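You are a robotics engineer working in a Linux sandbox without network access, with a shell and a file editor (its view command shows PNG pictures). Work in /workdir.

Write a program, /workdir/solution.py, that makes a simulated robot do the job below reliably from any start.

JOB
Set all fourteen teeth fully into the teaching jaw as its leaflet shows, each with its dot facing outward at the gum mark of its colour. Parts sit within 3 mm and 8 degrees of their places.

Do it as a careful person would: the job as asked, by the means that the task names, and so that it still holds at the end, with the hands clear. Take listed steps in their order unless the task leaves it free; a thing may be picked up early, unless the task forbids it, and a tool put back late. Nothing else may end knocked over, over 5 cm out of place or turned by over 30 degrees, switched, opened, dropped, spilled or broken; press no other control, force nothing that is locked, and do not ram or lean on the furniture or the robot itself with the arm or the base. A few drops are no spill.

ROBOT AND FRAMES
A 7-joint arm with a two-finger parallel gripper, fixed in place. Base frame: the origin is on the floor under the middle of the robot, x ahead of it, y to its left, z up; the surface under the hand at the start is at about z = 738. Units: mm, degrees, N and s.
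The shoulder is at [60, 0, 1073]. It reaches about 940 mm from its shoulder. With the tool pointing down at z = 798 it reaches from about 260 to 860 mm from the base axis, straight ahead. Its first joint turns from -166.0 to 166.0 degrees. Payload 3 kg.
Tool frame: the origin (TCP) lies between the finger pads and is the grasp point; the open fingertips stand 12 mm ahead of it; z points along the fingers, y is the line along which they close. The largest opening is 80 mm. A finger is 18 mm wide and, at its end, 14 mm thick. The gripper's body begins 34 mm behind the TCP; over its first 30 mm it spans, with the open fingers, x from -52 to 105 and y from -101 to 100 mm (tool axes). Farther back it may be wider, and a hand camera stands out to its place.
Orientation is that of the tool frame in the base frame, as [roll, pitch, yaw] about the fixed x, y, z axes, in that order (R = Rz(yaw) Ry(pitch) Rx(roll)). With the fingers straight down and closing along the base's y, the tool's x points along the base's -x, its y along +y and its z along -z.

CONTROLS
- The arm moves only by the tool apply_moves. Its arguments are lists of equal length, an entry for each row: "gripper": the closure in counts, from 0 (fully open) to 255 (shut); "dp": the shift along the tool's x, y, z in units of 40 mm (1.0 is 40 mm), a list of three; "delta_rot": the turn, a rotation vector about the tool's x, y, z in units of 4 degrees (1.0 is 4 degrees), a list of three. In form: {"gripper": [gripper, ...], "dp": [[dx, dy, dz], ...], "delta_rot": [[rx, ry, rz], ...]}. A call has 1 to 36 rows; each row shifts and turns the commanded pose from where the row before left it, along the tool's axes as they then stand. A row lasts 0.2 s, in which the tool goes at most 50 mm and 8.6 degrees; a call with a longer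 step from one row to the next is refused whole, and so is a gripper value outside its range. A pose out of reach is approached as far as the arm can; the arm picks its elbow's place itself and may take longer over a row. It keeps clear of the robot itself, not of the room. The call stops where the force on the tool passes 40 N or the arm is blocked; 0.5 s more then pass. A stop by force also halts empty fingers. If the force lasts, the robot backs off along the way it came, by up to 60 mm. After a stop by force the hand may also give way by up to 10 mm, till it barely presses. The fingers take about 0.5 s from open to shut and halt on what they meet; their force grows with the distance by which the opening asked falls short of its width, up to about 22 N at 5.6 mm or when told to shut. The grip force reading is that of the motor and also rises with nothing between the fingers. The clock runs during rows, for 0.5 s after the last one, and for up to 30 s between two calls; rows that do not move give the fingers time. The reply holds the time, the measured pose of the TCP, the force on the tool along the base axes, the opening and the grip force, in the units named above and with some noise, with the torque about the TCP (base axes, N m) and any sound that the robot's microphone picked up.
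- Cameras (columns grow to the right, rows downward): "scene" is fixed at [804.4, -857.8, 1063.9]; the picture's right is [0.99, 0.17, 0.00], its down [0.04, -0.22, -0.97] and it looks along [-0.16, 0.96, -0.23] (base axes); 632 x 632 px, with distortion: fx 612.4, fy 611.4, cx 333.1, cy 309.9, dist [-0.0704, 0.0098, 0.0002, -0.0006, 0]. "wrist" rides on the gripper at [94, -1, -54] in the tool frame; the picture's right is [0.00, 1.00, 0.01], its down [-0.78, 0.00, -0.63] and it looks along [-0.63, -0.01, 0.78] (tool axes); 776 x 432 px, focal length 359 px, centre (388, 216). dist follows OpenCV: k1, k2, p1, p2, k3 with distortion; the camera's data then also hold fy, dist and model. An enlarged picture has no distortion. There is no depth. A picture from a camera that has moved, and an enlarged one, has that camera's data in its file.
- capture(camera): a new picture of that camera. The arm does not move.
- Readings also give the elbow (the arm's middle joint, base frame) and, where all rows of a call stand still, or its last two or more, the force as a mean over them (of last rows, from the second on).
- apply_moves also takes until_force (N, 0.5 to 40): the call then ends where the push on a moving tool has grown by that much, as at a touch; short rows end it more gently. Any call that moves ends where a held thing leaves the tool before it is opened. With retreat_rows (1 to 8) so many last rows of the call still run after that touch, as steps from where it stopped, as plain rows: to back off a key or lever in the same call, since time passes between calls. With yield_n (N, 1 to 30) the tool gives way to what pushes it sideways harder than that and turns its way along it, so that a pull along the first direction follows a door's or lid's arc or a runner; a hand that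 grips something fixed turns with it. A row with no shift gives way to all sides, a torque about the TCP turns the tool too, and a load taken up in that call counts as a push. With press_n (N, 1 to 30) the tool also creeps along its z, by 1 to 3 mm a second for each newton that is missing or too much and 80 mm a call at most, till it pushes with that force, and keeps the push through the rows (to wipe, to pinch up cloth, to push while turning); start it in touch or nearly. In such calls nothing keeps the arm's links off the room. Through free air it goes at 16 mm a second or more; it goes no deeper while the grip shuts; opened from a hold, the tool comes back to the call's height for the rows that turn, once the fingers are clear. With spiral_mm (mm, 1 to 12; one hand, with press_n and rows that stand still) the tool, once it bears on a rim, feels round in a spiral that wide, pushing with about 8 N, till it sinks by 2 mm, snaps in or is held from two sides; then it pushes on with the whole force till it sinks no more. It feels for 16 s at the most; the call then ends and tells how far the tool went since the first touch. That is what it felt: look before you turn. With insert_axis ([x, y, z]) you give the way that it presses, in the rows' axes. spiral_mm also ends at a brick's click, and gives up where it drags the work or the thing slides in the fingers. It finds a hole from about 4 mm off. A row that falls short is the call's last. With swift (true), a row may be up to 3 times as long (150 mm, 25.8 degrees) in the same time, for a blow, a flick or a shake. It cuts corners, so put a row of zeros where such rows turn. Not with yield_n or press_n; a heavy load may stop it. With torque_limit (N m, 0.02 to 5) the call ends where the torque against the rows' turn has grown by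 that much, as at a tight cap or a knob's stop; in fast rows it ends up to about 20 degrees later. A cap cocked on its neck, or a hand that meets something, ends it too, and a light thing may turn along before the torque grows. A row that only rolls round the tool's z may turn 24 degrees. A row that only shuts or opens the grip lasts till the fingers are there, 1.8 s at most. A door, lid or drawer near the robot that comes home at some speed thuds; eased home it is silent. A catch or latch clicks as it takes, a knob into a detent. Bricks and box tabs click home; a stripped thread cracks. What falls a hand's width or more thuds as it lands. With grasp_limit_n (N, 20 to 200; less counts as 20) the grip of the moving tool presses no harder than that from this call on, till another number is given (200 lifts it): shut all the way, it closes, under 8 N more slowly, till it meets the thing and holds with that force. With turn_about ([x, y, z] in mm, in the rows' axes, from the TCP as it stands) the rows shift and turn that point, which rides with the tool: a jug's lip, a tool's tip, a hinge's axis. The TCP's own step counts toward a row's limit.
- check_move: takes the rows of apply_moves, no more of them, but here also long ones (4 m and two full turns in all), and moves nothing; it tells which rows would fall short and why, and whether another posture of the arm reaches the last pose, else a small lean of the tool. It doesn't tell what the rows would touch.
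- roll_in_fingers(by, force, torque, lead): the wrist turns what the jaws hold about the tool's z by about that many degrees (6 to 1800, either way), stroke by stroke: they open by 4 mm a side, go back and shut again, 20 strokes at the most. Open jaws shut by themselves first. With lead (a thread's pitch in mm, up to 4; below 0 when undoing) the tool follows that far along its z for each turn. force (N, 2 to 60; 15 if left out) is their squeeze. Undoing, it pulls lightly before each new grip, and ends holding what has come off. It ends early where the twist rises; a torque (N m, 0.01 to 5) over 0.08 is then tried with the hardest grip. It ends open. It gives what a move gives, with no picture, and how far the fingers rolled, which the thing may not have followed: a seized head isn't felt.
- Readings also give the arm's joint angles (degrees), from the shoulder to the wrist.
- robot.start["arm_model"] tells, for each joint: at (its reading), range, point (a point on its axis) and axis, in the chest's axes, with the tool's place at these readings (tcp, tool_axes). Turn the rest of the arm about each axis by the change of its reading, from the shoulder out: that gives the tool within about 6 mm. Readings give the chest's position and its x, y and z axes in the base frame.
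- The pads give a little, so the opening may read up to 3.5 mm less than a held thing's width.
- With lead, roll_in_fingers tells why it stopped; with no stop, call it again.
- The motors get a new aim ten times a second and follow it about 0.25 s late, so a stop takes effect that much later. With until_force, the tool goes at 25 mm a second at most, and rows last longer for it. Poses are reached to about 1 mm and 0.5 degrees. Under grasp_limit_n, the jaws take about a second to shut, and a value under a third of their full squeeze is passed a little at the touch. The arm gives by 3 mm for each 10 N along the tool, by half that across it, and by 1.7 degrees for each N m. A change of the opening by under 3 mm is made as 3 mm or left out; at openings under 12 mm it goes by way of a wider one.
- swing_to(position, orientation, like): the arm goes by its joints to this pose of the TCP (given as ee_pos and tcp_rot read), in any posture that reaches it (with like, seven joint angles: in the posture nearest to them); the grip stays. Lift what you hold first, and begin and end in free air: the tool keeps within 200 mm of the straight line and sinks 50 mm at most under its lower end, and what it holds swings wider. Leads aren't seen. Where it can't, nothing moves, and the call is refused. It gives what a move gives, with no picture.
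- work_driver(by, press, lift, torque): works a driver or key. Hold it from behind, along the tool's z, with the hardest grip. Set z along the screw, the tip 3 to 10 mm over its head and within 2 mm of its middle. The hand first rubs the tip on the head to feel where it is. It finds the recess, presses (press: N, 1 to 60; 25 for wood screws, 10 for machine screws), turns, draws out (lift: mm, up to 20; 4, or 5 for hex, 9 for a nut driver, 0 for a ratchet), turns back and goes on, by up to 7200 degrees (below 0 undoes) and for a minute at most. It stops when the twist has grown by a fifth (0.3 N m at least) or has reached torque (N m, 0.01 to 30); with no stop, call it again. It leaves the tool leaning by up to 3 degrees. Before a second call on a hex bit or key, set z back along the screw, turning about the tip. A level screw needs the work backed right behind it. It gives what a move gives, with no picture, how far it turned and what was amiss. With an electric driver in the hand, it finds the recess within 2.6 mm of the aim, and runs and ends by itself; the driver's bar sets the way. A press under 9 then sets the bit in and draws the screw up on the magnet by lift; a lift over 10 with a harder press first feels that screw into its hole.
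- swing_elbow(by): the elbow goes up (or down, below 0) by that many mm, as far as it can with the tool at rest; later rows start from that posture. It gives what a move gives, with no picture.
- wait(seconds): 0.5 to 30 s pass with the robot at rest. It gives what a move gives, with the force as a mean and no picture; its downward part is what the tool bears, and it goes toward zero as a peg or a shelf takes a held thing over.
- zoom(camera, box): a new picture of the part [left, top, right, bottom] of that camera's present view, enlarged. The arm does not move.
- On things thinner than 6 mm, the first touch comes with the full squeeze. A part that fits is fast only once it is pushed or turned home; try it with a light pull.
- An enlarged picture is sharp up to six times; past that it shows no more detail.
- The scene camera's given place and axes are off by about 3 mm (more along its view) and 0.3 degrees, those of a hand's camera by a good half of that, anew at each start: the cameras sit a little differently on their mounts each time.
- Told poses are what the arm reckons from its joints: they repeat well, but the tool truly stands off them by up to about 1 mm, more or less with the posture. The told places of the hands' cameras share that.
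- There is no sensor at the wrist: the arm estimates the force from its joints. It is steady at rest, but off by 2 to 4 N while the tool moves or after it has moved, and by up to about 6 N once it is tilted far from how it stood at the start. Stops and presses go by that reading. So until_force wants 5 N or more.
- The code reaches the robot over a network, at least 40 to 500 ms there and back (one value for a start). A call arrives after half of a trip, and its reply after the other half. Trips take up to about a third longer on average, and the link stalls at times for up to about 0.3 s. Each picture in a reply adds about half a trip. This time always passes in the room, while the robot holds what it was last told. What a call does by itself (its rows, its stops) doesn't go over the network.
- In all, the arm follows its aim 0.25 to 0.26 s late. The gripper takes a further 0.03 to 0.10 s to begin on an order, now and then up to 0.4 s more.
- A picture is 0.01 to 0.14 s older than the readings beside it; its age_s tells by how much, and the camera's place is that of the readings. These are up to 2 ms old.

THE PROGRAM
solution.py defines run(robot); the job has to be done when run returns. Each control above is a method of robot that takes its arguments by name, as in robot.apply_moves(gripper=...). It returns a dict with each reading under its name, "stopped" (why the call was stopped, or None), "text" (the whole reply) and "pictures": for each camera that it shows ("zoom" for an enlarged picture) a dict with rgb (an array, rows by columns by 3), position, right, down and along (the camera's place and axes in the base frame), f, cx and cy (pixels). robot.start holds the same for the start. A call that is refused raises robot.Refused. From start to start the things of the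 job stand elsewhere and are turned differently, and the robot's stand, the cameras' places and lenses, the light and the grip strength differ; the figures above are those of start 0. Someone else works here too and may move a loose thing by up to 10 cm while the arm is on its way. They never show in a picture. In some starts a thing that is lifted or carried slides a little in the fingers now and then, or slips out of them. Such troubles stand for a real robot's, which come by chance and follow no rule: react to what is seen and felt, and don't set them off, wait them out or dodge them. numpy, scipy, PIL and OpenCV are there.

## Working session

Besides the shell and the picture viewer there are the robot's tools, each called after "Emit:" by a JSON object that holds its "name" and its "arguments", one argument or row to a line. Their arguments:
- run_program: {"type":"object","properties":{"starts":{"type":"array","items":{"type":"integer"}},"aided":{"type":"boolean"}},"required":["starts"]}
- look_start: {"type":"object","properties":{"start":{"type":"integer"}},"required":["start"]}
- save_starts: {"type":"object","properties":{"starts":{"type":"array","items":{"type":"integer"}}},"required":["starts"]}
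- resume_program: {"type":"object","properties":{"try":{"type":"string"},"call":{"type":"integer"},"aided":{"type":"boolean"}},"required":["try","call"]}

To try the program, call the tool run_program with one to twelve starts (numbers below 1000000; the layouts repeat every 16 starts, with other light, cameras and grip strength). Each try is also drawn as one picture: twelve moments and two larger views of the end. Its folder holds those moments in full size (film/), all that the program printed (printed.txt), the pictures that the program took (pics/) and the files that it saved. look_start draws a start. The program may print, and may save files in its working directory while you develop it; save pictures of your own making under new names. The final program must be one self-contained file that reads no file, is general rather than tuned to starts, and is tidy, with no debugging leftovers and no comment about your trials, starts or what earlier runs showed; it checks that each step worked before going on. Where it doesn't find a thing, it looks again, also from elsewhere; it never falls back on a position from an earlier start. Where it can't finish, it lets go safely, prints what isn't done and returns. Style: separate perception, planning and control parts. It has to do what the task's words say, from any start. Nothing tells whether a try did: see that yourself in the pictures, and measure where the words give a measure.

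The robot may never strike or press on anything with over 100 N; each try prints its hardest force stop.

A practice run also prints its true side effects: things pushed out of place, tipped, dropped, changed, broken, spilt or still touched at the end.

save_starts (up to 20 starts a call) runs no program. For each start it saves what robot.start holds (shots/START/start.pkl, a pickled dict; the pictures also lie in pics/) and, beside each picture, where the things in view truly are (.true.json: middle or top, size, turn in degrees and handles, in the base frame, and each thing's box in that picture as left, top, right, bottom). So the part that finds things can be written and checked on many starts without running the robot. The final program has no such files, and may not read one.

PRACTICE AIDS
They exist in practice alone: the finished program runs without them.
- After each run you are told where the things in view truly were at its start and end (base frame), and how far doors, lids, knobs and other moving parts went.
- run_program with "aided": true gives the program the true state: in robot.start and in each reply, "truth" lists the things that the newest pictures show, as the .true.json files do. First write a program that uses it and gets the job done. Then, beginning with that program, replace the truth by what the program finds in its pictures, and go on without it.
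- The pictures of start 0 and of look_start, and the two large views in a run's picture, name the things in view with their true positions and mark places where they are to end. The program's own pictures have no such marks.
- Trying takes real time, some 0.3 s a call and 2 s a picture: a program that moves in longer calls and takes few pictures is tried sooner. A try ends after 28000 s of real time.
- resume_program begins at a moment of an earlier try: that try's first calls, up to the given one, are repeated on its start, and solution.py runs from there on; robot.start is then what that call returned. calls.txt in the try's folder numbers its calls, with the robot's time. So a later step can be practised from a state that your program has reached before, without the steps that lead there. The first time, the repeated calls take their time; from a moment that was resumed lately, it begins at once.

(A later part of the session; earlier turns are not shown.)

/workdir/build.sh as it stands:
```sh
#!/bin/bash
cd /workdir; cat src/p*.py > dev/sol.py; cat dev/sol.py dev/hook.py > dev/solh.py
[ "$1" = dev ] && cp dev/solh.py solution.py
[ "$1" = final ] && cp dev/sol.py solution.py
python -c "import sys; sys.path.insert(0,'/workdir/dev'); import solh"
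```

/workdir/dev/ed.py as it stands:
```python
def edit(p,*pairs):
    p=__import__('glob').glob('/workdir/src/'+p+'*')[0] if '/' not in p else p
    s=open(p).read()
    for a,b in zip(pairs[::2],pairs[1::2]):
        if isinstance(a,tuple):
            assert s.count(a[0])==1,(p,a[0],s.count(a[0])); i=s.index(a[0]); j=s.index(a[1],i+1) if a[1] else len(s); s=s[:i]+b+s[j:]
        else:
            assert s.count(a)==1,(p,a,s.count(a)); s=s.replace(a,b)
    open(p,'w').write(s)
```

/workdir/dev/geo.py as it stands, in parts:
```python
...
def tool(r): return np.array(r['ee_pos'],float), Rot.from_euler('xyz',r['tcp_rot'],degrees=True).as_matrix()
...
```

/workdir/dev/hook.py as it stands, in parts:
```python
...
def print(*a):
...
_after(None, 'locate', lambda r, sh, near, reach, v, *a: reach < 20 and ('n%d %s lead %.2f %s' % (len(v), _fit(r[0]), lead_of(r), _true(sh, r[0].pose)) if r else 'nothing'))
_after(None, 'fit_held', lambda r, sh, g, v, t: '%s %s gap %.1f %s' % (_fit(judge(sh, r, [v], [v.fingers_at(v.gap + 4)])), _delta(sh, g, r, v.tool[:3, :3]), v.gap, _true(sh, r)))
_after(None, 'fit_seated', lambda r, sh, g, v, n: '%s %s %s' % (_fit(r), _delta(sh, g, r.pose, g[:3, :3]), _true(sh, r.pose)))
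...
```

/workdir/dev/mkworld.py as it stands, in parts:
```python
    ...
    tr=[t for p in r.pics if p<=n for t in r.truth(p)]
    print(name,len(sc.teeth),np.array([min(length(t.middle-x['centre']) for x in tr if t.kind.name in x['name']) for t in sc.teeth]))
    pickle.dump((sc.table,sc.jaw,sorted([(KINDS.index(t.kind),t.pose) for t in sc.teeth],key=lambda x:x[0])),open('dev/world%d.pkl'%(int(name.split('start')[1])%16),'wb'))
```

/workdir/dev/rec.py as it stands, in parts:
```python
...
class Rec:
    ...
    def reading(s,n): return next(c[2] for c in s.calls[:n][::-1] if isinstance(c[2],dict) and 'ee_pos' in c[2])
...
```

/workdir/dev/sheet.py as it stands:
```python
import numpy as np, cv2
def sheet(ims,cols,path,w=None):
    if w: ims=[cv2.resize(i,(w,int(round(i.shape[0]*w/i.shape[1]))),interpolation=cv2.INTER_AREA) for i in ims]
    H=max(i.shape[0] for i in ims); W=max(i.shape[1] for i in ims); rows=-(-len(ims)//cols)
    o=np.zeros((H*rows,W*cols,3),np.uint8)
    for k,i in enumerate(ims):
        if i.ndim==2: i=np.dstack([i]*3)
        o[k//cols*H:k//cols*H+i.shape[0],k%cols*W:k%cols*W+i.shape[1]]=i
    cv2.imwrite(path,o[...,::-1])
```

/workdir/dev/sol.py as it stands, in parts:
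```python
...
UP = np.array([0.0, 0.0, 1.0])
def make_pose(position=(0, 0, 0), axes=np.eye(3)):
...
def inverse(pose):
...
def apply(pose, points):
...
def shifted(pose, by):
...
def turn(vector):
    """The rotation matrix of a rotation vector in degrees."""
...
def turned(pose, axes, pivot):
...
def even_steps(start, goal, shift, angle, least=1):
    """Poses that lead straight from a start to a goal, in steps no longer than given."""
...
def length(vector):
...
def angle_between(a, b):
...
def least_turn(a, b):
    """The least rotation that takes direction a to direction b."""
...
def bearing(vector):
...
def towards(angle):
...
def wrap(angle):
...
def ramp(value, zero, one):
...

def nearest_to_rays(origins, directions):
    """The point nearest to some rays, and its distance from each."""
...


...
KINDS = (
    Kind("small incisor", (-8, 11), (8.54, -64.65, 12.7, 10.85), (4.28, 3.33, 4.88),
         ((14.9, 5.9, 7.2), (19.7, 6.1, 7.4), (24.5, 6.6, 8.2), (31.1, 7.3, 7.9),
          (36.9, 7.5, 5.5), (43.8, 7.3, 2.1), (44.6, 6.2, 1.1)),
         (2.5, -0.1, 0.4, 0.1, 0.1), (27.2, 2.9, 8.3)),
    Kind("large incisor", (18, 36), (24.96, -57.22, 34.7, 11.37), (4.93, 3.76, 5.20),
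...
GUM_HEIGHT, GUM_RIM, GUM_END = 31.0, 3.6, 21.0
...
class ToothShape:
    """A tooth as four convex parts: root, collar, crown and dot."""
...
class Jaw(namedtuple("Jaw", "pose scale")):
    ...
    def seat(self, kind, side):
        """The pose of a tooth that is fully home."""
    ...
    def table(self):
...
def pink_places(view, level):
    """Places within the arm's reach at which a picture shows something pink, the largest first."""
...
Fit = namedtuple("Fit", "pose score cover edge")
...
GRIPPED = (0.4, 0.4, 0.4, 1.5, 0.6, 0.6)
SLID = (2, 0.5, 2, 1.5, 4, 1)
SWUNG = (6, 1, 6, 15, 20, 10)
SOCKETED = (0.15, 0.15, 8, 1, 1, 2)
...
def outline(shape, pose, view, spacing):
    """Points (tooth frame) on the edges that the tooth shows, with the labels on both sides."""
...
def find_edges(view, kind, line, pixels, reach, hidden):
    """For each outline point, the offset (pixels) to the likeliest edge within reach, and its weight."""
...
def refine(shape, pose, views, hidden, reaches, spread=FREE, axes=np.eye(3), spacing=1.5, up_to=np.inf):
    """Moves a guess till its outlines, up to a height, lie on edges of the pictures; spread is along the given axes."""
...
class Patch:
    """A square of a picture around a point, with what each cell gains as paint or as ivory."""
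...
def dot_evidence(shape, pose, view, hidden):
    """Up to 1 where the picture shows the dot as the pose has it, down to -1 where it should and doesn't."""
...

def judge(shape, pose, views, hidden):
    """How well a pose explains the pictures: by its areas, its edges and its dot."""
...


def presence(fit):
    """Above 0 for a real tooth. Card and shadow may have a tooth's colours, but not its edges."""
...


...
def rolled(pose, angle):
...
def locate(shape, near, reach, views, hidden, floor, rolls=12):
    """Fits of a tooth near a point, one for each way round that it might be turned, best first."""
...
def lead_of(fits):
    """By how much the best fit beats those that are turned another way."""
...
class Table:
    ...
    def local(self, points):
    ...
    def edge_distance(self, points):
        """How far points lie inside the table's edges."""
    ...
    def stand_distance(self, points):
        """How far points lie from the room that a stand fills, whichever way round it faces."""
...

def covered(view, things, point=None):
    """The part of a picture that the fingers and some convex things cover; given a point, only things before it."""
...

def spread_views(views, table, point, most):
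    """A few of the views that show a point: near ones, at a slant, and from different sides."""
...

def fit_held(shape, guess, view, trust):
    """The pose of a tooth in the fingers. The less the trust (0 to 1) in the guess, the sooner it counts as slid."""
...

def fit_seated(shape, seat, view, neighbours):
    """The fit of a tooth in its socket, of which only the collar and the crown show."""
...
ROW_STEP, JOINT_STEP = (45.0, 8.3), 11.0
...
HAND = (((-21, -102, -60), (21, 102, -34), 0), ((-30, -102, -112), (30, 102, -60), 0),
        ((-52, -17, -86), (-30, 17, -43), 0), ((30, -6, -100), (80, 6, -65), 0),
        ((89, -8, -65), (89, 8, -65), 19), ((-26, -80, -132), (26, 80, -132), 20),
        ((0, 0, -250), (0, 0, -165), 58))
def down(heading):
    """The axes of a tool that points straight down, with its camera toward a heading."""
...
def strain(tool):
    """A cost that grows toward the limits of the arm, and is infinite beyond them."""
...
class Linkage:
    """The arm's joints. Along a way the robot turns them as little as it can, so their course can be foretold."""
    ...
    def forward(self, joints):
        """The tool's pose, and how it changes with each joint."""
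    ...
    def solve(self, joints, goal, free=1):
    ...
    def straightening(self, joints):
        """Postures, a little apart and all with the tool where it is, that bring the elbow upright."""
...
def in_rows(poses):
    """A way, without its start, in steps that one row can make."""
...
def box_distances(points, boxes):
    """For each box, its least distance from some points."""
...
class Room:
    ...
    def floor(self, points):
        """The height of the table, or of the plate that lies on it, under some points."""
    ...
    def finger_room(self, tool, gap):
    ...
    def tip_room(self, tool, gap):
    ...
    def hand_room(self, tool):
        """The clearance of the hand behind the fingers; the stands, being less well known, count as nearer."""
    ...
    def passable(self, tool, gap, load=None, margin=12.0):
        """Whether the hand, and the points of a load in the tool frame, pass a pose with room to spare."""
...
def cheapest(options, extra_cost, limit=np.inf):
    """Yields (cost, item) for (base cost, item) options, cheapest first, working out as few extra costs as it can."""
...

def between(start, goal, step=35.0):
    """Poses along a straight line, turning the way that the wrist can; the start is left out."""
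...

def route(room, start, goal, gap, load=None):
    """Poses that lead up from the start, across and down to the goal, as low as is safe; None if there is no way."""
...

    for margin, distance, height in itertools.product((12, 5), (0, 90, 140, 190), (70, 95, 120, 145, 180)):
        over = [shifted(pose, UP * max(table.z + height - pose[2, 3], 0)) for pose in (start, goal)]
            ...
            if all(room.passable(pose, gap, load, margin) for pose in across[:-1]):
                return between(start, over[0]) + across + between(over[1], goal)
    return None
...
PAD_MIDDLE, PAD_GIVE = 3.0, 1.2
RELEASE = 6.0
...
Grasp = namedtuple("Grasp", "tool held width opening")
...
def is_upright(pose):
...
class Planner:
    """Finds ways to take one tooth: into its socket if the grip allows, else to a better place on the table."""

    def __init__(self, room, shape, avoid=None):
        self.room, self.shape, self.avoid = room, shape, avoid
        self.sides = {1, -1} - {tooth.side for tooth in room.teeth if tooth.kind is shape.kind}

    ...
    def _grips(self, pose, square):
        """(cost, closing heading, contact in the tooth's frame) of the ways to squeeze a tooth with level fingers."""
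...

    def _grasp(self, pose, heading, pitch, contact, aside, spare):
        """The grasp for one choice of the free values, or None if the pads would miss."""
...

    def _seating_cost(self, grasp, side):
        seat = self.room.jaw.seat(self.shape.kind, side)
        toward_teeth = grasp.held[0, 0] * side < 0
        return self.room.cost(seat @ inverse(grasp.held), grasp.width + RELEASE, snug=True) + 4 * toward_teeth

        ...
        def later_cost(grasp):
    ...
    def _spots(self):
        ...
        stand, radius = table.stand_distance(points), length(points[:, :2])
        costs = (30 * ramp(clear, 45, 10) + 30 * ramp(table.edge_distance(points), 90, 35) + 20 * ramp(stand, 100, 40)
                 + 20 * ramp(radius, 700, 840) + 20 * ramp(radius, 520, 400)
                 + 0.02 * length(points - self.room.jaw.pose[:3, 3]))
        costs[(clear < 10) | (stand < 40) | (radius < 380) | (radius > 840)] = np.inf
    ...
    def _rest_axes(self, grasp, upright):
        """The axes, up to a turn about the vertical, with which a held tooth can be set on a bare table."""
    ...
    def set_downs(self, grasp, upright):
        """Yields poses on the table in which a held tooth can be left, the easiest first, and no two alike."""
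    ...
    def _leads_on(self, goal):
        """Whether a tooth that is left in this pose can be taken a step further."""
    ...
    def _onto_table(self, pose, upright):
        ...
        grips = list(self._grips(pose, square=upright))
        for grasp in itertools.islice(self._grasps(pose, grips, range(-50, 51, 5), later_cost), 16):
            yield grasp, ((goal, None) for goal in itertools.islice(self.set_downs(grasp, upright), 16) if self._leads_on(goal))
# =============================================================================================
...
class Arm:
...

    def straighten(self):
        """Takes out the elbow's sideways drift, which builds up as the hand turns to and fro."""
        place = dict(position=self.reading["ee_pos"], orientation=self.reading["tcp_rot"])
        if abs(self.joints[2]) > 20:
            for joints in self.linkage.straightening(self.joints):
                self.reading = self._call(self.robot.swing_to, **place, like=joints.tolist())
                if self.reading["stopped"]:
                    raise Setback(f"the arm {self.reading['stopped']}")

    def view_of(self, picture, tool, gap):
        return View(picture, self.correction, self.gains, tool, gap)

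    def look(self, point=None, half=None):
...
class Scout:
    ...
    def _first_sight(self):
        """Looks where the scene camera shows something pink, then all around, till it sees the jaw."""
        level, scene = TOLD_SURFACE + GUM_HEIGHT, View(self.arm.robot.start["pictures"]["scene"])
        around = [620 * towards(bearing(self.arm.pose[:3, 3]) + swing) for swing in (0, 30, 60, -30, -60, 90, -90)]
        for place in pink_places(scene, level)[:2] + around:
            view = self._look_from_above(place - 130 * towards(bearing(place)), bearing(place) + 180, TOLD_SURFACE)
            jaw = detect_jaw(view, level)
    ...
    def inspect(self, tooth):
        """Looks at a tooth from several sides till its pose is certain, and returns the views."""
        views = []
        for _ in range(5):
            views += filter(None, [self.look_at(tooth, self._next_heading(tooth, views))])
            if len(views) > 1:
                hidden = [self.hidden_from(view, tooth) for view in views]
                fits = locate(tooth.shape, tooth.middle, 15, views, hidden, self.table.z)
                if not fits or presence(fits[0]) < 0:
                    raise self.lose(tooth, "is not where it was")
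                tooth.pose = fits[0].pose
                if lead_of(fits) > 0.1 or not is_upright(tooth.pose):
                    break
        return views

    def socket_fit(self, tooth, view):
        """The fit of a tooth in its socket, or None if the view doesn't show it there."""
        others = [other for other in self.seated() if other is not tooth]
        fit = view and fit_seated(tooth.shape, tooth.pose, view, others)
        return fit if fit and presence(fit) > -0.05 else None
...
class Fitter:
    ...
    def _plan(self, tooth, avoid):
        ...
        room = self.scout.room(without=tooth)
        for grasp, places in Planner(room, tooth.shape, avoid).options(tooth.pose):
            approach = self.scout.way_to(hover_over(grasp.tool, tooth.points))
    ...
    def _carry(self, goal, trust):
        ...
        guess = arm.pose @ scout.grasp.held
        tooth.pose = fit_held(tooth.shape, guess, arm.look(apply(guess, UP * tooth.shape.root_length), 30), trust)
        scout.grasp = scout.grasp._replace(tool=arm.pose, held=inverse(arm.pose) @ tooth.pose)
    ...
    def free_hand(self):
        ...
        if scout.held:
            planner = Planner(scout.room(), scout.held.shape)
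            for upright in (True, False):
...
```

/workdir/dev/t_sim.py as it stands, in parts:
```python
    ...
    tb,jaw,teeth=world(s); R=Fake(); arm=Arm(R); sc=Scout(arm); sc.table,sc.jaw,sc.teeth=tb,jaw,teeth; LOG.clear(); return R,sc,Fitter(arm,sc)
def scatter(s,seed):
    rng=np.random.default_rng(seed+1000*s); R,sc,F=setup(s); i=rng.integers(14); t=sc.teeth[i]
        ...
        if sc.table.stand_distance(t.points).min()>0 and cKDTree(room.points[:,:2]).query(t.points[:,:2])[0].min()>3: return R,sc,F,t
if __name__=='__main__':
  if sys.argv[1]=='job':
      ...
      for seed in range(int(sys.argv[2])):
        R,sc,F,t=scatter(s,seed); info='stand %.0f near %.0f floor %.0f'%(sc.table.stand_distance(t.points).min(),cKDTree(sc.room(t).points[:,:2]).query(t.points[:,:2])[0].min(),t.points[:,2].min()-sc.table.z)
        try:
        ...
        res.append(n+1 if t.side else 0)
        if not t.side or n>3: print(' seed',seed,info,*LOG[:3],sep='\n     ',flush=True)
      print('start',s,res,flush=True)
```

```bash
cd /workdir && export OMP_NUM_THREADS=1; cp -r src src_bak_011; python - <<'E'
import sys; sys.path.insert(0,'dev')
from ed import edit
edit('p0',('def nearest_to_rays',None),'')
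edit('p4',('def judge(','def presence'),'''def edge_matches(shape, pose, view, hidden, spacing=1.0, up_to=np.inf):
    """For each point that shows of a tooth's outline, how well it lies on an edge of the picture (0 to 1)."""
    line = outline(shape, pose, view, spacing)
    if not len(line.points):
        return []
    width = 0.3 * view.pixels_per_mm(apply(pose, shape.middle)) + 0.5
    offset, weight, visible = find_edges(view, shape.kind, line, view.project(apply(pose, line.points)), 3 * width, hidden)
    return list((weight * np.exp(-0.5 * (offset / width) ** 2))[visible & (line.points[:, 2] < up_to)])


def judge(shape, pose, views, hidden):
    """How well a pose explains the pictures: by its areas, its edges and its dot."""
    middle = apply(pose, shape.middle)
    areas, edges, dots = np.array([0.0, 20.0]), [0.0], []
    for view, mask in zip(views, hidden):
        cell = max(0.3, 0.5 / view.pixels_per_mm(middle))
        areas += Patch(view, shape.kind, middle, 0.65 * shape.height, cell, mask).cover(shape, pose)
        dots.append(dot_evidence(shape, pose, view, mask))
        edges += edge_matches(shape, pose, view, mask)
    cover, dot = areas[0] / areas[1], max(dots) if max(dots) > 0.3 else min(dots)
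    return Fit(pose, cover + np.mean(edges) + 0.15 * dot, cover, np.mean(edges))


''','SWUNG = (','TWISTED = (0.3, 0.3, 0.3, 0.5, 0.5, 6)\nSWUNG = (')
edit('p6',('def fit_held','def fit_seated'),'''def fit_twist(shape, guess, view, hidden):
    """A round crown may turn in the fingers about its own axis, which only the root shows."""
    def fitted(angle):
        top = shape.root_length - 0.5
        pose = refine(shape, rolled(guess, angle), [view], [hidden], (1.5, 1, 0.7, 0.5, 0.5), TWISTED, guess[:3, :3], 0.3, top)
        match = np.mean([0] + edge_matches(shape, pose, view, hidden, 0.3, top))
        return match - 0.004 * angle_between(pose[:3, 0], guess[:3, 0]), pose

    return max(map(fitted, (0, -8, 8)), key=lambda entry: entry[0])[1]


def fit_held(shape, guess, view, others, trust):
    """The pose of a tooth in the fingers. The less the trust (0 to 1) in the guess, the sooner it counts as slid."""
    nearer = [tooth.points for tooth in others if view.depth(tooth.middle) < view.depth(apply(guess, shape.middle))]
    views, hidden, axes = [view], [view.fingers_at(view.gap + 4) | covered(view, nearer)], view.tool[:3, :3]
    starts = [(0.0, guess, GRIPPED, (2, 1.2, 0.7)), (0.11 * trust, guess, SLID, (3, 2, 1.2, 0.7, 0.7, 0.5))]
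    for swing, (x, z) in itertools.product(np.vstack([np.zeros(3), 20 * np.eye(3), -20 * np.eye(3)]), ((0, 0), (4, 4), (-4, -4))):
        pose = shifted(turned(guess, turn(axes @ swing), view.tool[:3, 3]), axes @ (x, 0, z))
        starts.append((0.1 + 0.25 * trust, pose, SWUNG, (4, 3, 2, 1.2, 0.7, 0.7)))
    fits = [(doubt, judge(shape, refine(shape, pose, views, hidden, reaches, spread, axes, 0.8), views, hidden))
            for doubt, pose, spread, reaches in starts]
    best = max(fits, key=lambda entry: entry[1].score - entry[0])[1]
    return fit_twist(shape, best.pose, view, hidden[0]) if presence(best) > -0.1 else guess


''',('def covered(','def spread_views'),'''def covered(view, things, point=None, slack=0):
    """The part of a picture that the fingers and some convex things cover; given a point, only things before it."""
    mask = view.fingers_at(view.gap + slack)
    for points in things:
        before = point is None or length((points.mean(0) - view.eye)[:2]) < length((point - view.eye)[:2])
        if before and view.depth(points).min() > 10:
            fill_hull(mask, view.project(points), 1)
    return mask


''','view.fingers_at(view.gap + 4) | covered(view, nearer)','covered(view, nearer, slack=4)')
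edit('dev/hook.py','lambda r, sh, g, v, t:','lambda r, sh, g, v, o, t:')
E
./build.sh; cat > dev/t_yaw3.py <<'E'
import sys; sys.path.insert(0,'dev')
from t_yaw import *
res=[]
for e in D:
    sh=ToothShape(KINDS[e['k']],e['scale']); v=view(e); ax=v.tool[:3,:3]; p=e['guess']
    f=fit_twist(sh,e['got'],v,v.fingers_at(v.gap+4))
    sg=np.sign(ax[:,1]@p[:3,1])
    res.append((e['k'],sg*wrap(e['truth']['yaw']-bearing(p[:3,0])),sg*wrap(e['truth']['yaw']-bearing(f[:3,0])),e['run'],e['n'],(f-e['got'])[:3,3]@ax))
print('foot shift',np.round(np.mean([r[5] for r in res],0),2).tolist(),np.round(np.std([r[5] for r in res],0),2).tolist())
for k in range(7):
    a=np.array([r[1:3] for r in res if r[0]==k]); print(k,len(a),'free mean %.1f sd %.1f max %.1f'%(a[:,1].mean(),a[:,1].std(),np.abs(a[:,1]).max()),[(r[3][9:],r[4],round(r[1]),round(r[2])) for r in res if r[0]==k and abs(r[2])>3.5])
E
python dev/t_yaw3.py
```

```text
foot shift [-0.03, -0.01, -0.04] [0.1, 0.1, 0.07]
0 40 free mean -0.3 sd 3.4 max 17.0 [('10', 97, 3, 6), ('16', 151, -13, -17), ('16', 237, -2, -10)]
1 29 free mean 0.4 sd 1.4 max 3.9 [('21', 192, 4, 4)]
2 36 free mean 0.5 sd 1.2 max 3.4 []
3 47 free mean 0.2 sd 1.1 max 3.6 [('21', 434, -4, -4)]
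4 31 free mean -0.4 sd 1.0 max 3.1 []
5 26 free mean -0.0 sd 0.7 max 1.7 []
6 28 free mean -0.2 sd 0.6 max 1.4 []
```

```bash
cd /workdir && export OMP_NUM_THREADS=1; python - <<'E'
import sys; sys.path.insert(0,'dev')
from ed import edit
edit('p7','def route(room,','''def lowered(room, poses, start, goal, gap, load):
    """A way that takes a load no higher than the things under it call for."""
    def least_height(pose):
        height = pose[2, 3]
        while height > room.table.z + LEVELS[0] + 5 and room.passable(shifted(pose, UP * (height - 10 - pose[2, 3])), gap, load, 16):
            height -= 10
        return height

    needed = ndimage.maximum_filter1d([start[2, 3] + 20, *map(least_height, poses), goal[2, 3]], 3)[1:-1]
    order = np.arange(len(poses))
    heights = (needed - 12 * np.abs(order[:, None] - order)).max(1)
    return [shifted(pose, UP * min(height - pose[2, 3], 0)) for pose, height in zip(poses, heights)]


def route(room,''',
'(70, 95, 120, 145, 180)):','LEVELS):',
'def between(start','LEVELS = (70, 95, 120, 145, 180)\n\n\ndef between(start',
'''=\n\n\nLEVELS''','''=\n\nLEVELS''',
'''                return between(start, over[0]) + across + between(over[1], goal)''',
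'''                across = over[:1] + across if load is None else lowered(room, over[:1] + across, start, goal, gap, load)
                return between(start, across[0]) + across[1:] + between(across[-1], goal)''')
edit('p8',('    def _grasp(self','    def _seating_cost'),'''    def _grasp(self, pose, heading, pitch, roll, contact, aside, ahead, spare):
        """The grasp for one choice of the free values, or None if the pads would miss."""
        contact, axes = apply(pose, contact), down(heading + 90) @ turn((roll, 0, 0)) @ turn((0, pitch, 0))
        tool = make_pose(contact - axes @ (aside, 0, PAD_MIDDLE + ahead), axes)
        points = apply(inverse(tool) @ pose, self.shape.points)
        opening = min(2 * np.abs(points[np.abs(points[:, 0]) < 22, 1]).max() + spare, 79)
        tool = shifted(tool, UP * max(2 - self.room.tip_room(tool, opening), 0))
        held, contact = inverse(tool) @ pose, apply(inverse(tool), contact)
        if abs(held[1, 2]) < 0.7:
            held = turned(held, least_turn(held[:3, 2], held[:3, 2] * (1, 0, 1)), contact)
        points = apply(held, self.shape.points)
        on_pad = (np.abs(points[:, 0]) < 11) & (np.abs(points[:, 2] - PAD_MIDDLE) < 11)
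        if abs(contact[0]) > 7 or contact[2] > 10 or not on_pad.any() or box_distances(points, HAND[:3]).min() < 2:
            return None
        return Grasp(tool, held, np.ptp(points[on_pad, 1]), opening)

    def _grasps(self, pose, grips, pitches, later_cost, limit=np.inf, rolls=(0,), aheads=(0,)):
        """Yields the best grasp for each orientation, by their own cost and by that of what follows."""
        options = [(cost + pitch ** 2 / 60 + abs(roll) + 2 * abs(aside) + 3 * ahead + (14 - spare),
                    (heading, pitch, roll, contact, aside, ahead, spare))
                   for (cost, heading, contact), pitch, roll, aside, ahead, spare
                   in itertools.product(grips, pitches, rolls, (0, -4, 4), aheads, (14, 7))]
        taken = set()

        def extra_cost(choice):
            grasp = None if choice[:3] in taken else self._grasp(pose, *choice)
            cost = np.inf if grasp is None else self.room.cost(grasp.tool, grasp.opening)
            return cost if cost == np.inf else cost + later_cost(grasp)

        for _, choice in cheapest(options, extra_cost, limit):
            if choice[:3] not in taken:
                taken.add(choice[:3])
                yield self._grasp(pose, *choice)

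''',
'''        for grasp in itertools.islice(self._grasps(pose, grips, range(-50, 51, 5), later_cost), 16):
''','''        if upright:
            grasps = self._grasps(pose, grips, range(-50, 51, 5), later_cost)
        else:
            grasps = self._grasps(pose, grips, range(-45, 46, 15), later_cost, rolls=(0, -9, 9, -18, 18), aheads=(0, 5))
        for grasp in itertools.islice(grasps, 16):
''',
'''(30 * ramp(clear, 45, 10) + 30 * ramp(table.edge_distance(points), 90, 35) + 20''','''(30 * ramp(clear, 45, 10) + 30 * ramp(table.edge_distance(points), 130, 35) + 20''',
'''0.02 * length(points - self.room.jaw.pose[:3, 3]))''','''0.03 * (length(points - self.origin) + length(points - self.room.jaw.pose[:3, 3])))''',
'''    def __init__(self, room, shape, avoid=None):
        self.room, self.shape, self.avoid = room, shape, avoid
        self.sides = {1, -1} - {tooth.side for tooth in room.teeth if tooth.kind is shape.kind}''',
'''    def __init__(self, room, tooth, avoid=None):
        self.room, self.shape, self.origin, self.avoid = room, tooth.shape, tooth.middle, avoid
        self.sides = {1, -1} - {other.side for other in room.teeth if other.kind is tooth.kind}''',
'''snug=True) + 4 * toward_teeth''','''snug=True) + 4 * toward_teeth + 0.05 * length(seat[:3, 3] - self.origin)''')
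edit('p9','Planner(room, tooth.shape, avoid)','Planner(room, tooth, avoid)','Planner(scout.room(), scout.held.shape)','Planner(scout.room(), scout.held)',
'''UP * tooth.shape.root_length), 30), trust)''','''UP * tooth.shape.root_length), 30), scout.room().teeth, trust)''')
E
./build.sh; python dev/mkworld.py 011_start16 011_start19 011_start21 011_start22 011_start24 011_start25 011_start27 011_start28 011_start30
```

```text
011_start16 14 [1.  0.9 0.7 0.7 0.9 0.8 0.7 0.3 2.  0.7 0.6 1.7 0.9 0.6]
011_start19 12 [1.6 0.4 0.5 0.6 1.3 1.2 1.2 0.6 0.5 0.2 0.9 0.9]
011_start21 13 [1.1 0.7 0.9 1.  0.6 0.5 0.8 1.4 0.5 0.8 1.6 0.4 1.3]
011_start22 14 [  2.1   1.4   1.6   1.6   1.9   1.7   2.6   2.3   1.9   1.6   2.3   1.7   2.3 332.1]
011_start24 14 [1.2 1.  1.9 1.4 1.9 1.2 1.9 1.6 2.1 3.  1.  3.  2.3 2.4]
011_start25 14 [ 0.7  0.6  0.8  0.6  0.7  0.4  1.7  0.2  0.2  1.1  1.9  1.2  2.6 92.7]
011_start27 12 [1.2 0.6 0.9 1.2 0.9 1.8 0.8 1.3 1.6 0.7 1.2 1.4]
011_start28 11 [ 1.2  1.   1.   1.   0.6  2.2  1.1  0.7  4.8 10.7  1.3]
011_start30 13 [1.5 2.  2.4 1.2 1.5 1.7 1.7 1.6 1.8 2.1 1.7 1.3 2.5]
```

```bash
cd /workdir && export OMP_NUM_THREADS=1; python - <<'E'
import sys; sys.path.insert(0,'dev')
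from ed import edit
edit('p8','''        return self.room.cost(seat @ inverse(grasp.held), grasp.width + RELEASE, snug=True) + 4 * toward_teeth + 0.05 * length(seat[:3, 3] - self.origin)''',
'''        across_jaw = apply(inverse(self.room.jaw.pose), self.origin)[0] * side < 0
        return self.room.cost(seat @ inverse(grasp.held), grasp.width + RELEASE, snug=True) + 4 * toward_teeth + 6 * across_jaw''')
edit('p9',('    def straighten(self):','    def view_of'),'''    def straighten(self):
        """Takes out the elbow's sideways drift, which builds up as the hand turns to and fro, as far as the robot will."""
        place = dict(position=self.reading["ee_pos"], orientation=self.reading["tcp_rot"])
        for joints in self.linkage.straightening(self.joints) if abs(self.joints[2]) > 20 else ():
            try:
                self.reading = self.robot.swing_to(**place, like=joints.tolist())
            except self.robot.Refused:
                return
            if self.reading["stopped"]:
                raise Setback(f"the arm {self.reading['stopped']}")

''',
('        level, scene = TOLD_SURFACE','            view = self._look_from_above(place - 130'),'''        level, start = TOLD_SURFACE + GUM_HEIGHT, self.arm.robot.start
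        around = [620 * towards(angle) for angle in (30, 55, 5, -20, -45)]
        for place in pink_places(View(start["pictures"]["scene"]), level)[:2] + around:
''',
('        """Looks at a tooth from several sides','    def socket_fit'),'''        """Looks at a tooth from several sides till its pose is certain, and returns the views."""
        views, merit = [], 0.0
        for _ in range(5):
            views += filter(None, [self.look_at(tooth, self._next_heading(tooth, views))])
            if len(views) > 1:
                hidden = [self.hidden_from(view, tooth) for view in views]
                fits = locate(tooth.shape, tooth.middle, 15, views, hidden, self.table.z)
                merit = presence(fits[0]) if fits else -1
                if merit < -0.12:
                    break
                tooth.pose = fits[0].pose
                if merit > 0.18 and (lead_of(fits) > 0.1 or not is_upright(tooth.pose)):
                    break
        if merit < -0.04:
            raise self.lose(tooth, "is not where it was")
        return views

''')
edit('dev/mkworld.py','[-10:]','[-14:]',"    print(name,len(sc.teeth)","""    sc.teeth=[t for t in sc.teeth if min(length(t.middle-x['centre']) for x in tr if t.kind.name in x['name'])<12]
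    print(name,len(sc.teeth)""")
edit('dev/t_sim.py',('def scatter','if __name__'),'''def heights(room,pts):
    h=room.floor(pts); d,i=room.tree.query(pts[:,:2],k=12,distance_upper_bound=3.5); z=np.r_[room.points[:,2],0][i].max(1); return np.maximum(h,z)
def scatter(s,seed):
    rng=np.random.default_rng(seed+1000*s); R,sc,F=setup(s); i=rng.integers(len(sc.teeth)); t=sc.teeth[i]
    for o in sc.teeth[:i]: o.side=-1 if sc.seated(o.kind) else 1; o.pose=sc.jaw.seat(o.kind,o.side)
    room=sc.room(t); room.tree=cKDTree(room.points[:,:2]); G=sc.table.grid.reshape(-1,3)
    while 1:
        p=G[rng.integers(len(G))].copy() if seed%2 else sc.jaw.place((rng.uniform(-120,120),rng.uniform(-100,110),0))
        if not(380<length(p[:2])<880) or sc.table.edge_distance(p)<10 or abs(sc.table.local(p)[0])>450: continue
        yaw,roll=rng.uniform(0,360),rng.choice([0,90,180,270,0,180,30]); c=[]
        for dx,dy,tilt in itertools.product((-8,0,8),(-8,0,8),(85,65,50,105)):
            ax=turn(UP*yaw)@turn((0,tilt,0))@turn(UP*roll); q=make_pose(p+(dx,dy,0)-ax@t.shape.middle*1.15,ax); pts=apply(q,t.shape.points)
            lift=(heights(room,pts)-pts[:,2]).max(); c.append((lift+.01*(abs(dx)+abs(dy)),shifted(q,UP*lift)))
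        t.pose=min(c,key=lambda x:x[0])[1]
        if sc.table.stand_distance(t.points).min()>0 and t.points[:,2].min()<sc.jaw.pose[2,3]+1 and cKDTree(np.vstack([o.points for o in room.teeth])[:,:2]).query(t.points[:,:2])[0].min()>2: return R,sc,F,t
''',"info='stand %.0f near %.0f floor %.0f'%(","info='jaw %s stand %.0f near %.0f floor %.0f'%(apply(inverse(sc.jaw.pose),t.middle)[:2]/sc.jaw.scale,",
"print(' seed',seed,info,*LOG[:3],sep='\\n     ',flush=True)","print(' seed %d/%d %s'%(s,seed,info),*LOG[:2],sep=' | ',flush=True)")
E
./build.sh; python dev/mkworld.py 011_start19 011_start21 011_start22 011_start25 | cut -c1-20 & python dev/mkworld.py 011_start27 011_start28 011_start30 | cut -c1-20; wait; (python dev/t_sim.py job 0 2 3 5 6 7 8 > /tmp/j1 2>&1 & python dev/t_sim.py job 9 10 11 12 13 14 15 > /tmp/j2 2>&1; wait); grep -h "start\|NONE\|Error\|few" /tmp/j1 /tmp/j2
```

```text
011_start27 14 [1.1 
011_start28 14 [ 0.9
011_start30 14 [1.5 
011_start19 14 [0.2 
011_start21 13 [1.1 
011_start22 14 [2.2 
011_start25 14 [0.5 
start 0 [] swings 30 dev 6.4 q [ -35.   -4.  -51.   57.  -52.   -1. -190.] [121.  70.  48. 168.  57. 101.  96.] 21s
start 2 [] swings 37 dev 7.7 q [   7.   -1.  -52.   56.  -41.    5. -181.] [152.  68.  59. 159.  80.  77.  92.] 14s
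start 3 [] swings 22 dev 7.7 q [ -14.   10.  -46.   55.  -50.   10. -190.] [ 87.  66.  52. 149. 113.  62.  93.] 14s
start 5 ['large premolar'] swings 39 dev 8.5 q [ -14.    5.  -51.   45.  -47.   19. -191.] [115.  76.  47. 147.  45.  77. 100.] 14s
start 6 [] swings 18 dev 9.4 q [ -19.   12.  -46.   47.  -48.   16. -185.] [114.  80.  51. 142.  50.  84.  96.] 11s
start 7 [] swings 24 dev 9.4 q [ -36.    4.  -54.   49.  -53.   11. -186.] [ 92.  79.  59. 156.  59.  61.  93.] 15s
start 8 [] swings 34 dev 9.4 q [ -34.    1.  -67.   58.  -46.   10. -191.] [122.  70.  55. 156.  68.  64.  93.] 12s
start 9 [] swings 29 dev 8.0 q [ -38.   -2.  -61.   61.  -56.   14. -191.] [110.  64.  58. 162.  53.  62.  93.] 11s
start 10 ['large incisor', 'canine', 'canine', 'small premolar', 'small premolar', 'large premolar', 'large premolar', 'large molar', 'large molar', 'small molar', 'small molar'] swings 21 dev 8.4 q [ -51.    5.  -57.   60.  -54.    7. -183.] [ 76.  66.  65. 150.  65.  66. 103.] 21s
    large incisor [941. -65.] t86 NONE 4s
    large incisor [941. -65.] t86 NONE 4s
    large incisor [941. -65.] t86 NONE 4s
    large incisor [941. -65.] t86 NONE 4s
start 11 [] swings 26 dev 8.4 q [ -61.  -10.  -45.   63.  -54.    7. -182.] [ 79.  59.  61. 169.  42.  61.  92.] 10s
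start 12 [] swings 32 dev 10.9 q [ -18.    4.  -59.   72.  -58.    2. -188.] [122.  66.  49. 156. 103.  59.  89.] 11s
start 13 [] swings 28 dev 10.9 q [ -26.   13.  -54.   55.  -49.   16. -190.] [103.  71.  49. 142.  49.  64.  94.] 9s
start 14 [] swings 31 dev 10.9 q [ -26.    4.  -49.   64.  -53.    3. -185.] [116.  68.  55. 156.  51.  60.  99.] 11s
start 15 [] swings 31 dev 12.3 q [ -39.    4. -115.   56.  -53.   -6. -197.] [140.  68.  72. 164.  54.  66.  94.] 11s
```

```bash
cd /workdir && export OMP_NUM_THREADS=1; python - <<'E'
import sys; sys.path.insert(0,'dev')
from ed import edit
edit('p8',('''        if upright:
            grasps =''',None),'''        styles = [(range(-50, 51, 5), (0,), (0,))] + [(range(-48, 49, 12), (0, -9, 9, -18, 18), (0, 5))] * (not upright)
        for pitches, rolls, aheads in styles:
            for grasp in itertools.islice(self._grasps(pose, grips, pitches, later_cost, np.inf, rolls, aheads), 16):
                goals = itertools.islice(self.set_downs(grasp, upright), 16)
                yield grasp, ((goal, None) for goal in goals if self._leads_on(goal))


''')
E
./build.sh; python dev/t_sim.py job 10; (timeout 560 python dev/t_sim.py mc 16 0 3 > /tmp/mc_a.txt 2>&1 & timeout 520 python dev/t_sim.py mc 16 9 12 > /tmp/mc_b.txt 2>&1; wait); cat /tmp/mc_a.txt /tmp/mc_b.txt | cut -c1-220
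```

```text
start 10 [] swings 34 dev 8.4 q [ -51.   -6.  -57.   44.  -57.    7. -183.] [ 76.  89.  65. 165. 106.  96. 103.] 16s
    large incisor [941. -65.] t86 h17 phi31 p+39 o+41 (4) -> [ 700. -135.] t85 p+40 (14) 3s
    large incisor [ 694. -110.] t85 h32 phi31 p-20 o+14 (9) -> [ 694. -110.] t0 p+65 (8) 1s
    large premolar [626. -30.] t82 h28 phi81 p-25 o+14 (19) -> [654. -81.] t0 p+57 (14) 1s
    small molar [730. 107.] t44 h27 phi49 p+5 o+16 (17) -> [ 669. -100.] t0 p+48 (23) 0s
 seed 0/14 jaw [-34.  44.] stand 113 near 7 floor 10 | large incisor [577. 143.] t85 NONE 15s | small premolar [647.  40.] t0 h27 phi0 p+0 o+14 (36) -> [627. -92.] t0 p+0 (16) 0s
start 0 [3, 2, 2, 2, 2, 3, 2, 3, 3, 2, 3, 3, 2, 3, 0, 3]
 seed 3/2 jaw [11. 30.] stand 91 near 19 floor 11 | small premolar [505. 383.] t85 h31 phi2 p+25 o+22 (4) -> [544. 127.] t85 p+23 (20) 8s | small premolar [521. 135.] t85 h28 phi2 p-25 o+14 (19) -> [756.   1.] t0 p+60 (1
 seed 3/4 jaw [125.   6.] stand 102 near 3 floor 2 | canine [593. 281.] t85 NONE 6s | there is no way to take the canine
start 3 [3, 2, 0, 2, 0, 3, 2, 2, 2, 2, 3, 2, 2, 2, 2, 3]
   few views [556.   9. 765.]
 seed 9/1 jaw [227.  69.] stand 41 near 14 floor 0 | large incisor [785. 102.] t85 NONE 10s | small premolar [821.  72.] t0 h31 phi0 p+0 o+14 (17) -> [ 781. -145.] t0 p+0 (66) 0s
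 seed 9/10 jaw [  2. -29.] stand 145 near 3 floor 11 | large incisor [532. 215.] t49 NONE 29s | there is no way to take the large incisor
 seed 9/14 jaw [-22.  -9.] stand 113 near 5 floor 11 | large incisor [530. 251.] t85 NONE 16s | there is no way to take the large incisor
start 9 [2, 5, 3, 2, 2, 3, 3, 2, 3, 3, 0, 3, 3, 2, 0, 3]
 seed 12/7 jaw [163. 183.] stand 19 near 5 floor 0 | small premolar [715. 312.] t50 NONE 18s | small molar [676. 337.] t64 NONE 19s
start 12 [2, 2, 3, 3, 2, 3, 3, 0, 2, 2, 3, 2, 3, 3, 2, 3]
```

```bash
cd /workdir && export OMP_NUM_THREADS=1; cat > dev/t_why.py <<'E'
import sys; sys.path.insert(0,'dev')
from t_sim import *
import collections; from sheet import sheet
ims=[]
for a in sys.argv[1:]:
    s,seed=map(int,a.split('/')); R,sc,F,t=scatter(s,seed); room=sc.room(t); P=Planner(room,t); C=collections.Counter()
    for (c,h,ct),p,r,ah in itertools.product(P._grips(t.pose,False),range(-48,49,12),(0,-9,9,-18,18),(0,5)):
        g=P._grasp(t.pose,h,p,r,ct,0,ah,7)
        if g is None: C['miss']+=1; continue
        C['S'*(strain(g.tool)==np.inf)+'H'*int(room.hand_room(g.tool)<3)+'F'*int(room.finger_room(g.tool,g.opening)<1.2)+'R'*int(P._rest_axes(g,False)[1]<4)]+=1
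    print(a,dict(C))
    im=np.full((300,300,3),255,np.uint8); o=sc.table.local(t.middle)
    px=lambda p:((sc.table.local(p)-o)[:,:2]*(1,-1)+150).astype(int)
    for p,q in zip(px(room.points),room.points): cv2.circle(im,tuple(map(int,p)),1,(int(min(255,4*(q[2]-sc.table.z))),0,0),-1)
    for p in px(t.points): cv2.circle(im,tuple(map(int,p)),1,(0,160,0),-1)
    for p in px(apply(sc.table.frame,np.c_[sc.table.xs,sc.table.feet,0*sc.table.xs])): cv2.circle(im,tuple(map(int,p)),1,(0,0,255),-1)
    ims.append(im)
sheet(ims,3,'pics/a.png',300)
E
sed -i "s/C\['S'\*(strain(g.tool)==np.inf)/C['S'*int(strain(g.tool)==np.inf)/" dev/t_why.py; python dev/t_why.py 0/14 3/4 9/10 9/14 12/7 9/1
```

```text
0/14 {'SHFR': 43, 'miss': 3984, 'HF': 132, 'F': 431, 'HFR': 53, 'H': 1, 'FR': 18, 'SF': 14, 'SHF': 3, 'SH': 1}
3/4 {'miss': 4660, 'SHFR': 2, 'R': 4, 'F': 5, 'HFR': 8, 'HF': 1}
9/10 {'SHFR': 441, 'SHF': 58, 'HFR': 2097, 'HF': 106, 'FR': 796, 'F': 45, 'miss': 874, 'R': 30, 'HR': 1, 'SFR': 34, 'SF': 11, 'SR': 4, 'SHR': 3}
9/14 {'HFR': 104, 'miss': 3614, 'HF': 263, 'F': 352, 'SHFR': 99, 'SHF': 143, 'SF': 105}
12/7 {'SHR': 741, 'SH': 130, 'HR': 2232, 'H': 163, 'miss': 842, 'HFR': 280, 'R': 2, 'SHFR': 92, 'HF': 18}
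9/1 {'HR': 50, 'miss': 3786, 'H': 457, 'HF': 175, 'SHF': 40, 'HFR': 43, 'SH': 56, 'SHFR': 38, 'SHR': 35}
```

View /workdir/pics/a.png

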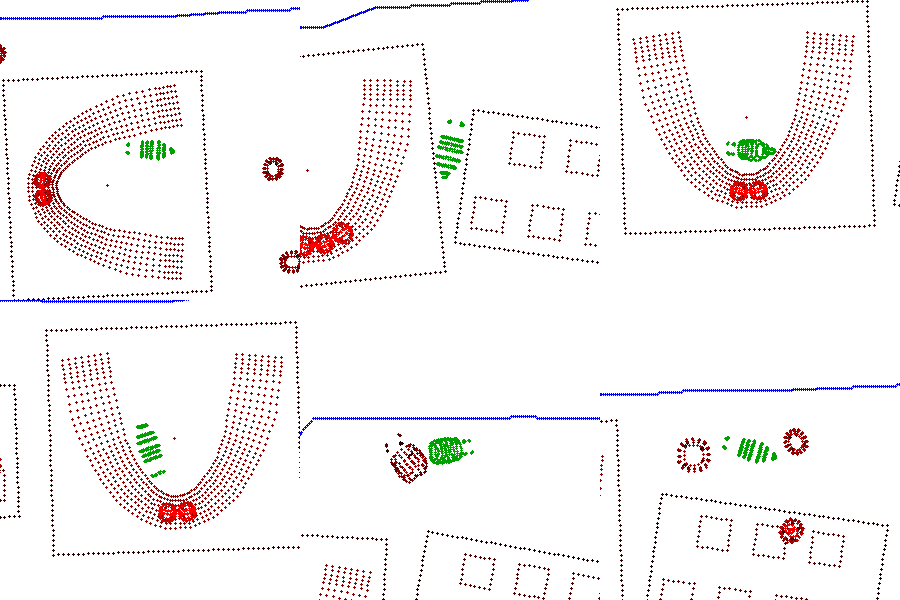

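```bash
cd /workdir && export OMP_NUM_THREADS=1
cat > dev/t_one.py <<'E'
import sys; sys.path.insert(0,'dev')
from t_sim import *
for a in sys.argv[1:]:
    s,seed=map(int,a.split('/')); R,sc,F,t=scatter(s,seed)
    try:
        for n in range(7):
            if not F._advance(t): F._make_room(t)
            if t.side: break
    except Setback as e: LOG.append(str(e))
    print(a,t.side,*LOG,sep='\n   ')
E
python dev/t_one.py 3/2; ./build.sh dev
```

```text
3/2
   None
   small premolar [505. 383.] t85 h31 phi2 p+25 o+22 (4) -> [544. 127.] t85 p+23 (20) 7s
   small premolar [521. 135.] t85 h28 phi2 p-25 o+14 (19) -> [756.   1.] t0 p+60 (10) 1s
   there is no free way
```

```bash
cd /workdir && export OMP_NUM_THREADS=1; python - <<'E'
import sys; sys.path.insert(0,'dev')
from ed import edit
edit('p7',('    def paced(self','    def straightening'),'''    def excess(self, joints):
        """By how much each joint is nearer to its end than it should be."""
        return np.maximum(np.maximum(self.low - joints, joints - self.high), 0)

    def paced(self, joints, poses, slack=2.5):
        """A way, without its start, in rows that suit every joint; None if a joint would whirl or near its end."""
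        rows, excess = poses[:1], self.excess(joints)
        for pose in in_rows(poses):
            before, joints = joints, self.solve(joints, pose)
            haste, excess = np.abs(joints - before).max() / JOINT_STEP, np.minimum(excess, self.excess(joints))
            if haste > 4 or (self.excess(joints) > excess + slack).any():
                return None
            rows += even_steps(rows[-1], pose, *ROW_STEP, max(haste, 1))
        return rows[1:]

''','''            beyond = (joints < np.minimum(self.low, before)) | (joints > np.maximum(self.high, before))
            if beyond.any() or''','''            if (self.excess(joints) > self.excess(before)).any() or''','(8, 5, 8, 3, 40, 8, 6)','(9, 6, 9, 4, 41, 9, 7)')
edit('p9','def reaches(self, poses):','def reaches(self, poses, slack=2.0):','if self.linkage.paced(self.joints, [self.pose] + poses) is None','if self.linkage.paced(self.joints, [self.pose] + poses, slack) is None',
'carry + [release]):','carry + [release], slack=0.5):')
E
./build.sh dev; python dev/t_one.py 3/2;  (python dev/t_sim.py job 0 2 3 5 6 7 8 > /tmp/j1 2>&1 & python dev/t_sim.py job 9 10 11 12 13 14 15 > /tmp/j2 2>&1; wait); grep -h "start\|NONE\|Error\|few\|Setb" /tmp/j1 /tmp/j2 | cut -c1-40
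```

```text
3/2
   None
   small premolar [505. 383.] t85 h31 phi2 p+25 o+22 (4) -> [544. 127.] t85 p+23 (20) 7s
   small premolar [521. 135.] t85 h28 phi2 p-25 o+14 (19) -> [756.   1.] t0 p+60 (10) 1s
   there is no free way
start 0 [] swings 30 dev 6.4 q [ -35.   
start 2 [] swings 37 dev 7.7 q [   7.   
start 3 [] swings 25 dev 9.9 q [ -36.   
start 5 ['large premolar'] swings 39 dev
start 6 [] swings 18 dev 9.9 q [ -19.   
start 7 [] swings 24 dev 9.9 q [ -36.   
start 8 [] swings 34 dev 9.9 q [ -34.   
start 9 [] swings 29 dev 8.0 q [ -38.   
start 10 [] swings 34 dev 8.4 q [ -51.  
start 11 [] swings 26 dev 8.4 q [ -61.  
start 12 [] swings 32 dev 10.9 q [ -18. 
start 13 [] swings 28 dev 10.9 q [ -26. 
start 14 [] swings 31 dev 10.9 q [ -26. 
start 15 [] swings 31 dev 12.3 q [ -39. 
```

```bash
cd /workdir && export OMP_NUM_THREADS=1; python - <<'E'
import sys,traceback; sys.path.insert(0,'dev')
from t_sim import *
R,sc,F,t=scatter(3,2)
W=Scout.way_to; last=[]
def w(s,g):
    r=W(s,g); last[:]=[g]; return r
Scout.way_to=w
try:
    for n in range(3): F._advance(t)
except Setback: print(traceback.format_exc()[-600:])
g=last[0]; way=route(sc.room(),sc.arm.pose,g,sc.grasp.width,apply(sc.grasp.held,sc.held.shape.points)); print(way is None, sc.arm.joints, sc.arm.linkage.low, sc.arm.linkage.high)
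q=sc.arm.joints
for p in in_rows([sc.arm.pose]+way):
    q=sc.arm.linkage.solve(q,p)
    if sc.arm.linkage.excess(q).any(): print(q,p[:3,3])
E
```

```text
  self._set_down(plan.goal)
    ~~~~~~~~~~~~~~^^^^^^^^^^^
  File "/workdir/dev/sol.py", line 1930, in _set_down
    tooth, grip = self.scout.held, self._carry(shifted(goal, UP * OVER_TABLE), trust=0.4)
                                   ~~~~~~~~~~~^^^^^^^^^^^^^^^^^^^^^^^^^^^^^^^^^^^^^^^^^^^
  File "/workdir/dev/sol.py", line 1918, in _carry
    scout.travel(scout.way_to(goal @ inverse(scout.grasp.held)))
    ~~~~~~~~~~~~^^^^^^^^^^^^^^^^^^^^^^^^^^^^^^^^^^^^^^^^^^^^^^^^
  File "/workdir/dev/sol.py", line 1695, in travel
    raise Setback("there is no free way")
sol.Setback: there is no free way

False [ 34.  37.   1. 139.  64. -23. -10.] [-155.  -93. -155.   10. -123.  -24. -202.] [155.  93. 155. 170. 123. 170. 112.]
[ -74.  297.  -47.   73. -350.   31.  587.] [513. 138. 808.]
[-1300.   -89.   334.   400.   247.  -205.   814.] [523. 132. 808.]
[-1112.  3034.   980.   317.    14.  2098.  1466.] [533. 127. 808.]
[-1094.  3201.  1486.   101.   395.  2022.  2000.] [543. 121. 808.]
[-837. 3169. 1231.   45.   15. 1773. 2046.] [553. 115. 808.]
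[-909. 3558. 1469.  621. -598. 1460. 2265.] [560. 111. 808.]
[-913. 3543. 1461.  630. -602. 1454. 2260.] [566. 107. 808.]
[-914. 3542. 1461.  631. -601. 1452. 2264.] [573. 103. 808.]
[-915. 3541. 1462.  631. -598. 1451. 2267.] [580.  99. 808.]
[-917. 3539. 1463.  632. -596. 1449. 2270.] [586.  95. 808.]
[-918. 3538. 1463.  633. -594. 1448. 2273.] [593.  91. 808.]
[-920. 3537. 1465.  633. -590. 1447. 2276.] [600.  88. 811.]
[-921. 3536. 1467.  634. -587. 1447. 2278.] [606.  84. 813.]
[-923. 3535. 1469.  635. -584. 1446. 2281.] [613.  80. 816.]
[-925. 3533. 1471.  635. -581. 1447. 2282.] [620.  76. 820.]
[-927. 3532. 1474.  636. -578. 1448. 2285.] [626.  72. 824.]
[-928. 3531. 1476.  637. -575. 1448. 2287.] [633.  68. 828.]
[-934. 3525. 1484.  640. -572. 1450. 2281.] [653.  56. 828.]
[-938. 3519. 1491.  644. -569. 1454. 2276.] [673.  45. 828.]
[-941. 3514. 1497.  648. -566. 1459. 2272.] [693.  33. 828.]
[-942. 3509. 1503.  653. -564. 1464. 2267.] [713.  21. 828.]
[-942. 3505. 1507.  658. -562. 1470. 2262.] [733.   9. 828.]
[-942. 3502. 1511.  664. -560. 1476. 2257.] [753.  -2. 828.]
[-941. 3500. 1511.  666. -560. 1475. 2255.] [753.  -2. 806.]
[-940. 3497. 1512.  667. -559. 1475. 2253.] [753.  -2. 785.]
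```

```bash
cd /workdir && export OMP_NUM_THREADS=1; python - <<'E'
import sys,traceback; sys.path.insert(0,'dev')
from t_sim import *
from rec import Rec
import glob
np.set_printoptions(precision=3)
L=Linkage(START); sv=lambda q:np.linalg.svd(L.forward(np.array(q,float))[1]/np.array([8,8,8,1,1,1])[:,None])[1][-1]
print(sv([34,37,1,139,64,-23,-10]))
for d in sorted(glob.glob('runs/011*'))+['runs/010_start10']:
    r=Rec(d[5:]); qs=[c[2]['joint angles'] for c in r.calls if isinstance(c[2],dict) and 'joint angles' in c[2]]; s=np.array([sv(q) for q in qs]); print(d,np.percentile(s,[0,2,10,50]),qs[s.argmin()],min(q[5] for q in qs))
E
```

```text
0.10539658024541759
runs/011_start16 [0.092 0.162 0.197 0.313] [16.5, 1.8, 45.6, 162.0, -5.4, 16.5, 77.6] -6.4
runs/011_start17 [0.183 0.217 0.26  0.35 ] [22.9, 21.4, 101.4, 126.2, -24.1, 60.5, 24.1] 55.4
runs/011_start19 [0.143 0.175 0.249 0.339] [-12.2, 58.9, 22.4, 55.9, -20.6, 68.5, -144.8] 11.5
runs/011_start21 [0.1   0.169 0.225 0.342] [79.6, 75.6, -0.7, 45.6, -18.4, 39.7, 44.3] 15.0
runs/011_start22 [0.119 0.175 0.225 0.336] [-6.9, 79.3, 20.9, 48.1, -34.9, 26.8, -162.9] 18.0
runs/011_start24 [0.168 0.198 0.24  0.325] [-22.0, 56.6, 5.2, 60.4, -1.7, 45.2, -111.0] 12.5
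runs/011_start25 [0.135 0.174 0.244 0.325] [98.8, -2.1, -38.3, 162.6, -4.5, 18.8, 74.6] -21.0
runs/011_start27 [0.058 0.092 0.183 0.272] [2.8, -7.4, 38.0, 165.7, -22.2, 3.5, 102.0] 2.7
runs/011_start28 [0.146 0.168 0.216 0.302] [-14.8, 12.6, 51.2, 150.5, -25.8, 23.9, -39.7] 8.3
runs/011_start30 [0.104 0.176 0.205 0.316] [3.4, 6.4, 55.4, 154.7, -13.2, 22.4, -58.8] 11.3
runs/010_start10 [0.078 0.136 0.209 0.302] [-6.5, 3.2, 72.9, 144.6, -5.6, 34.7, 85.4] -0.3
```

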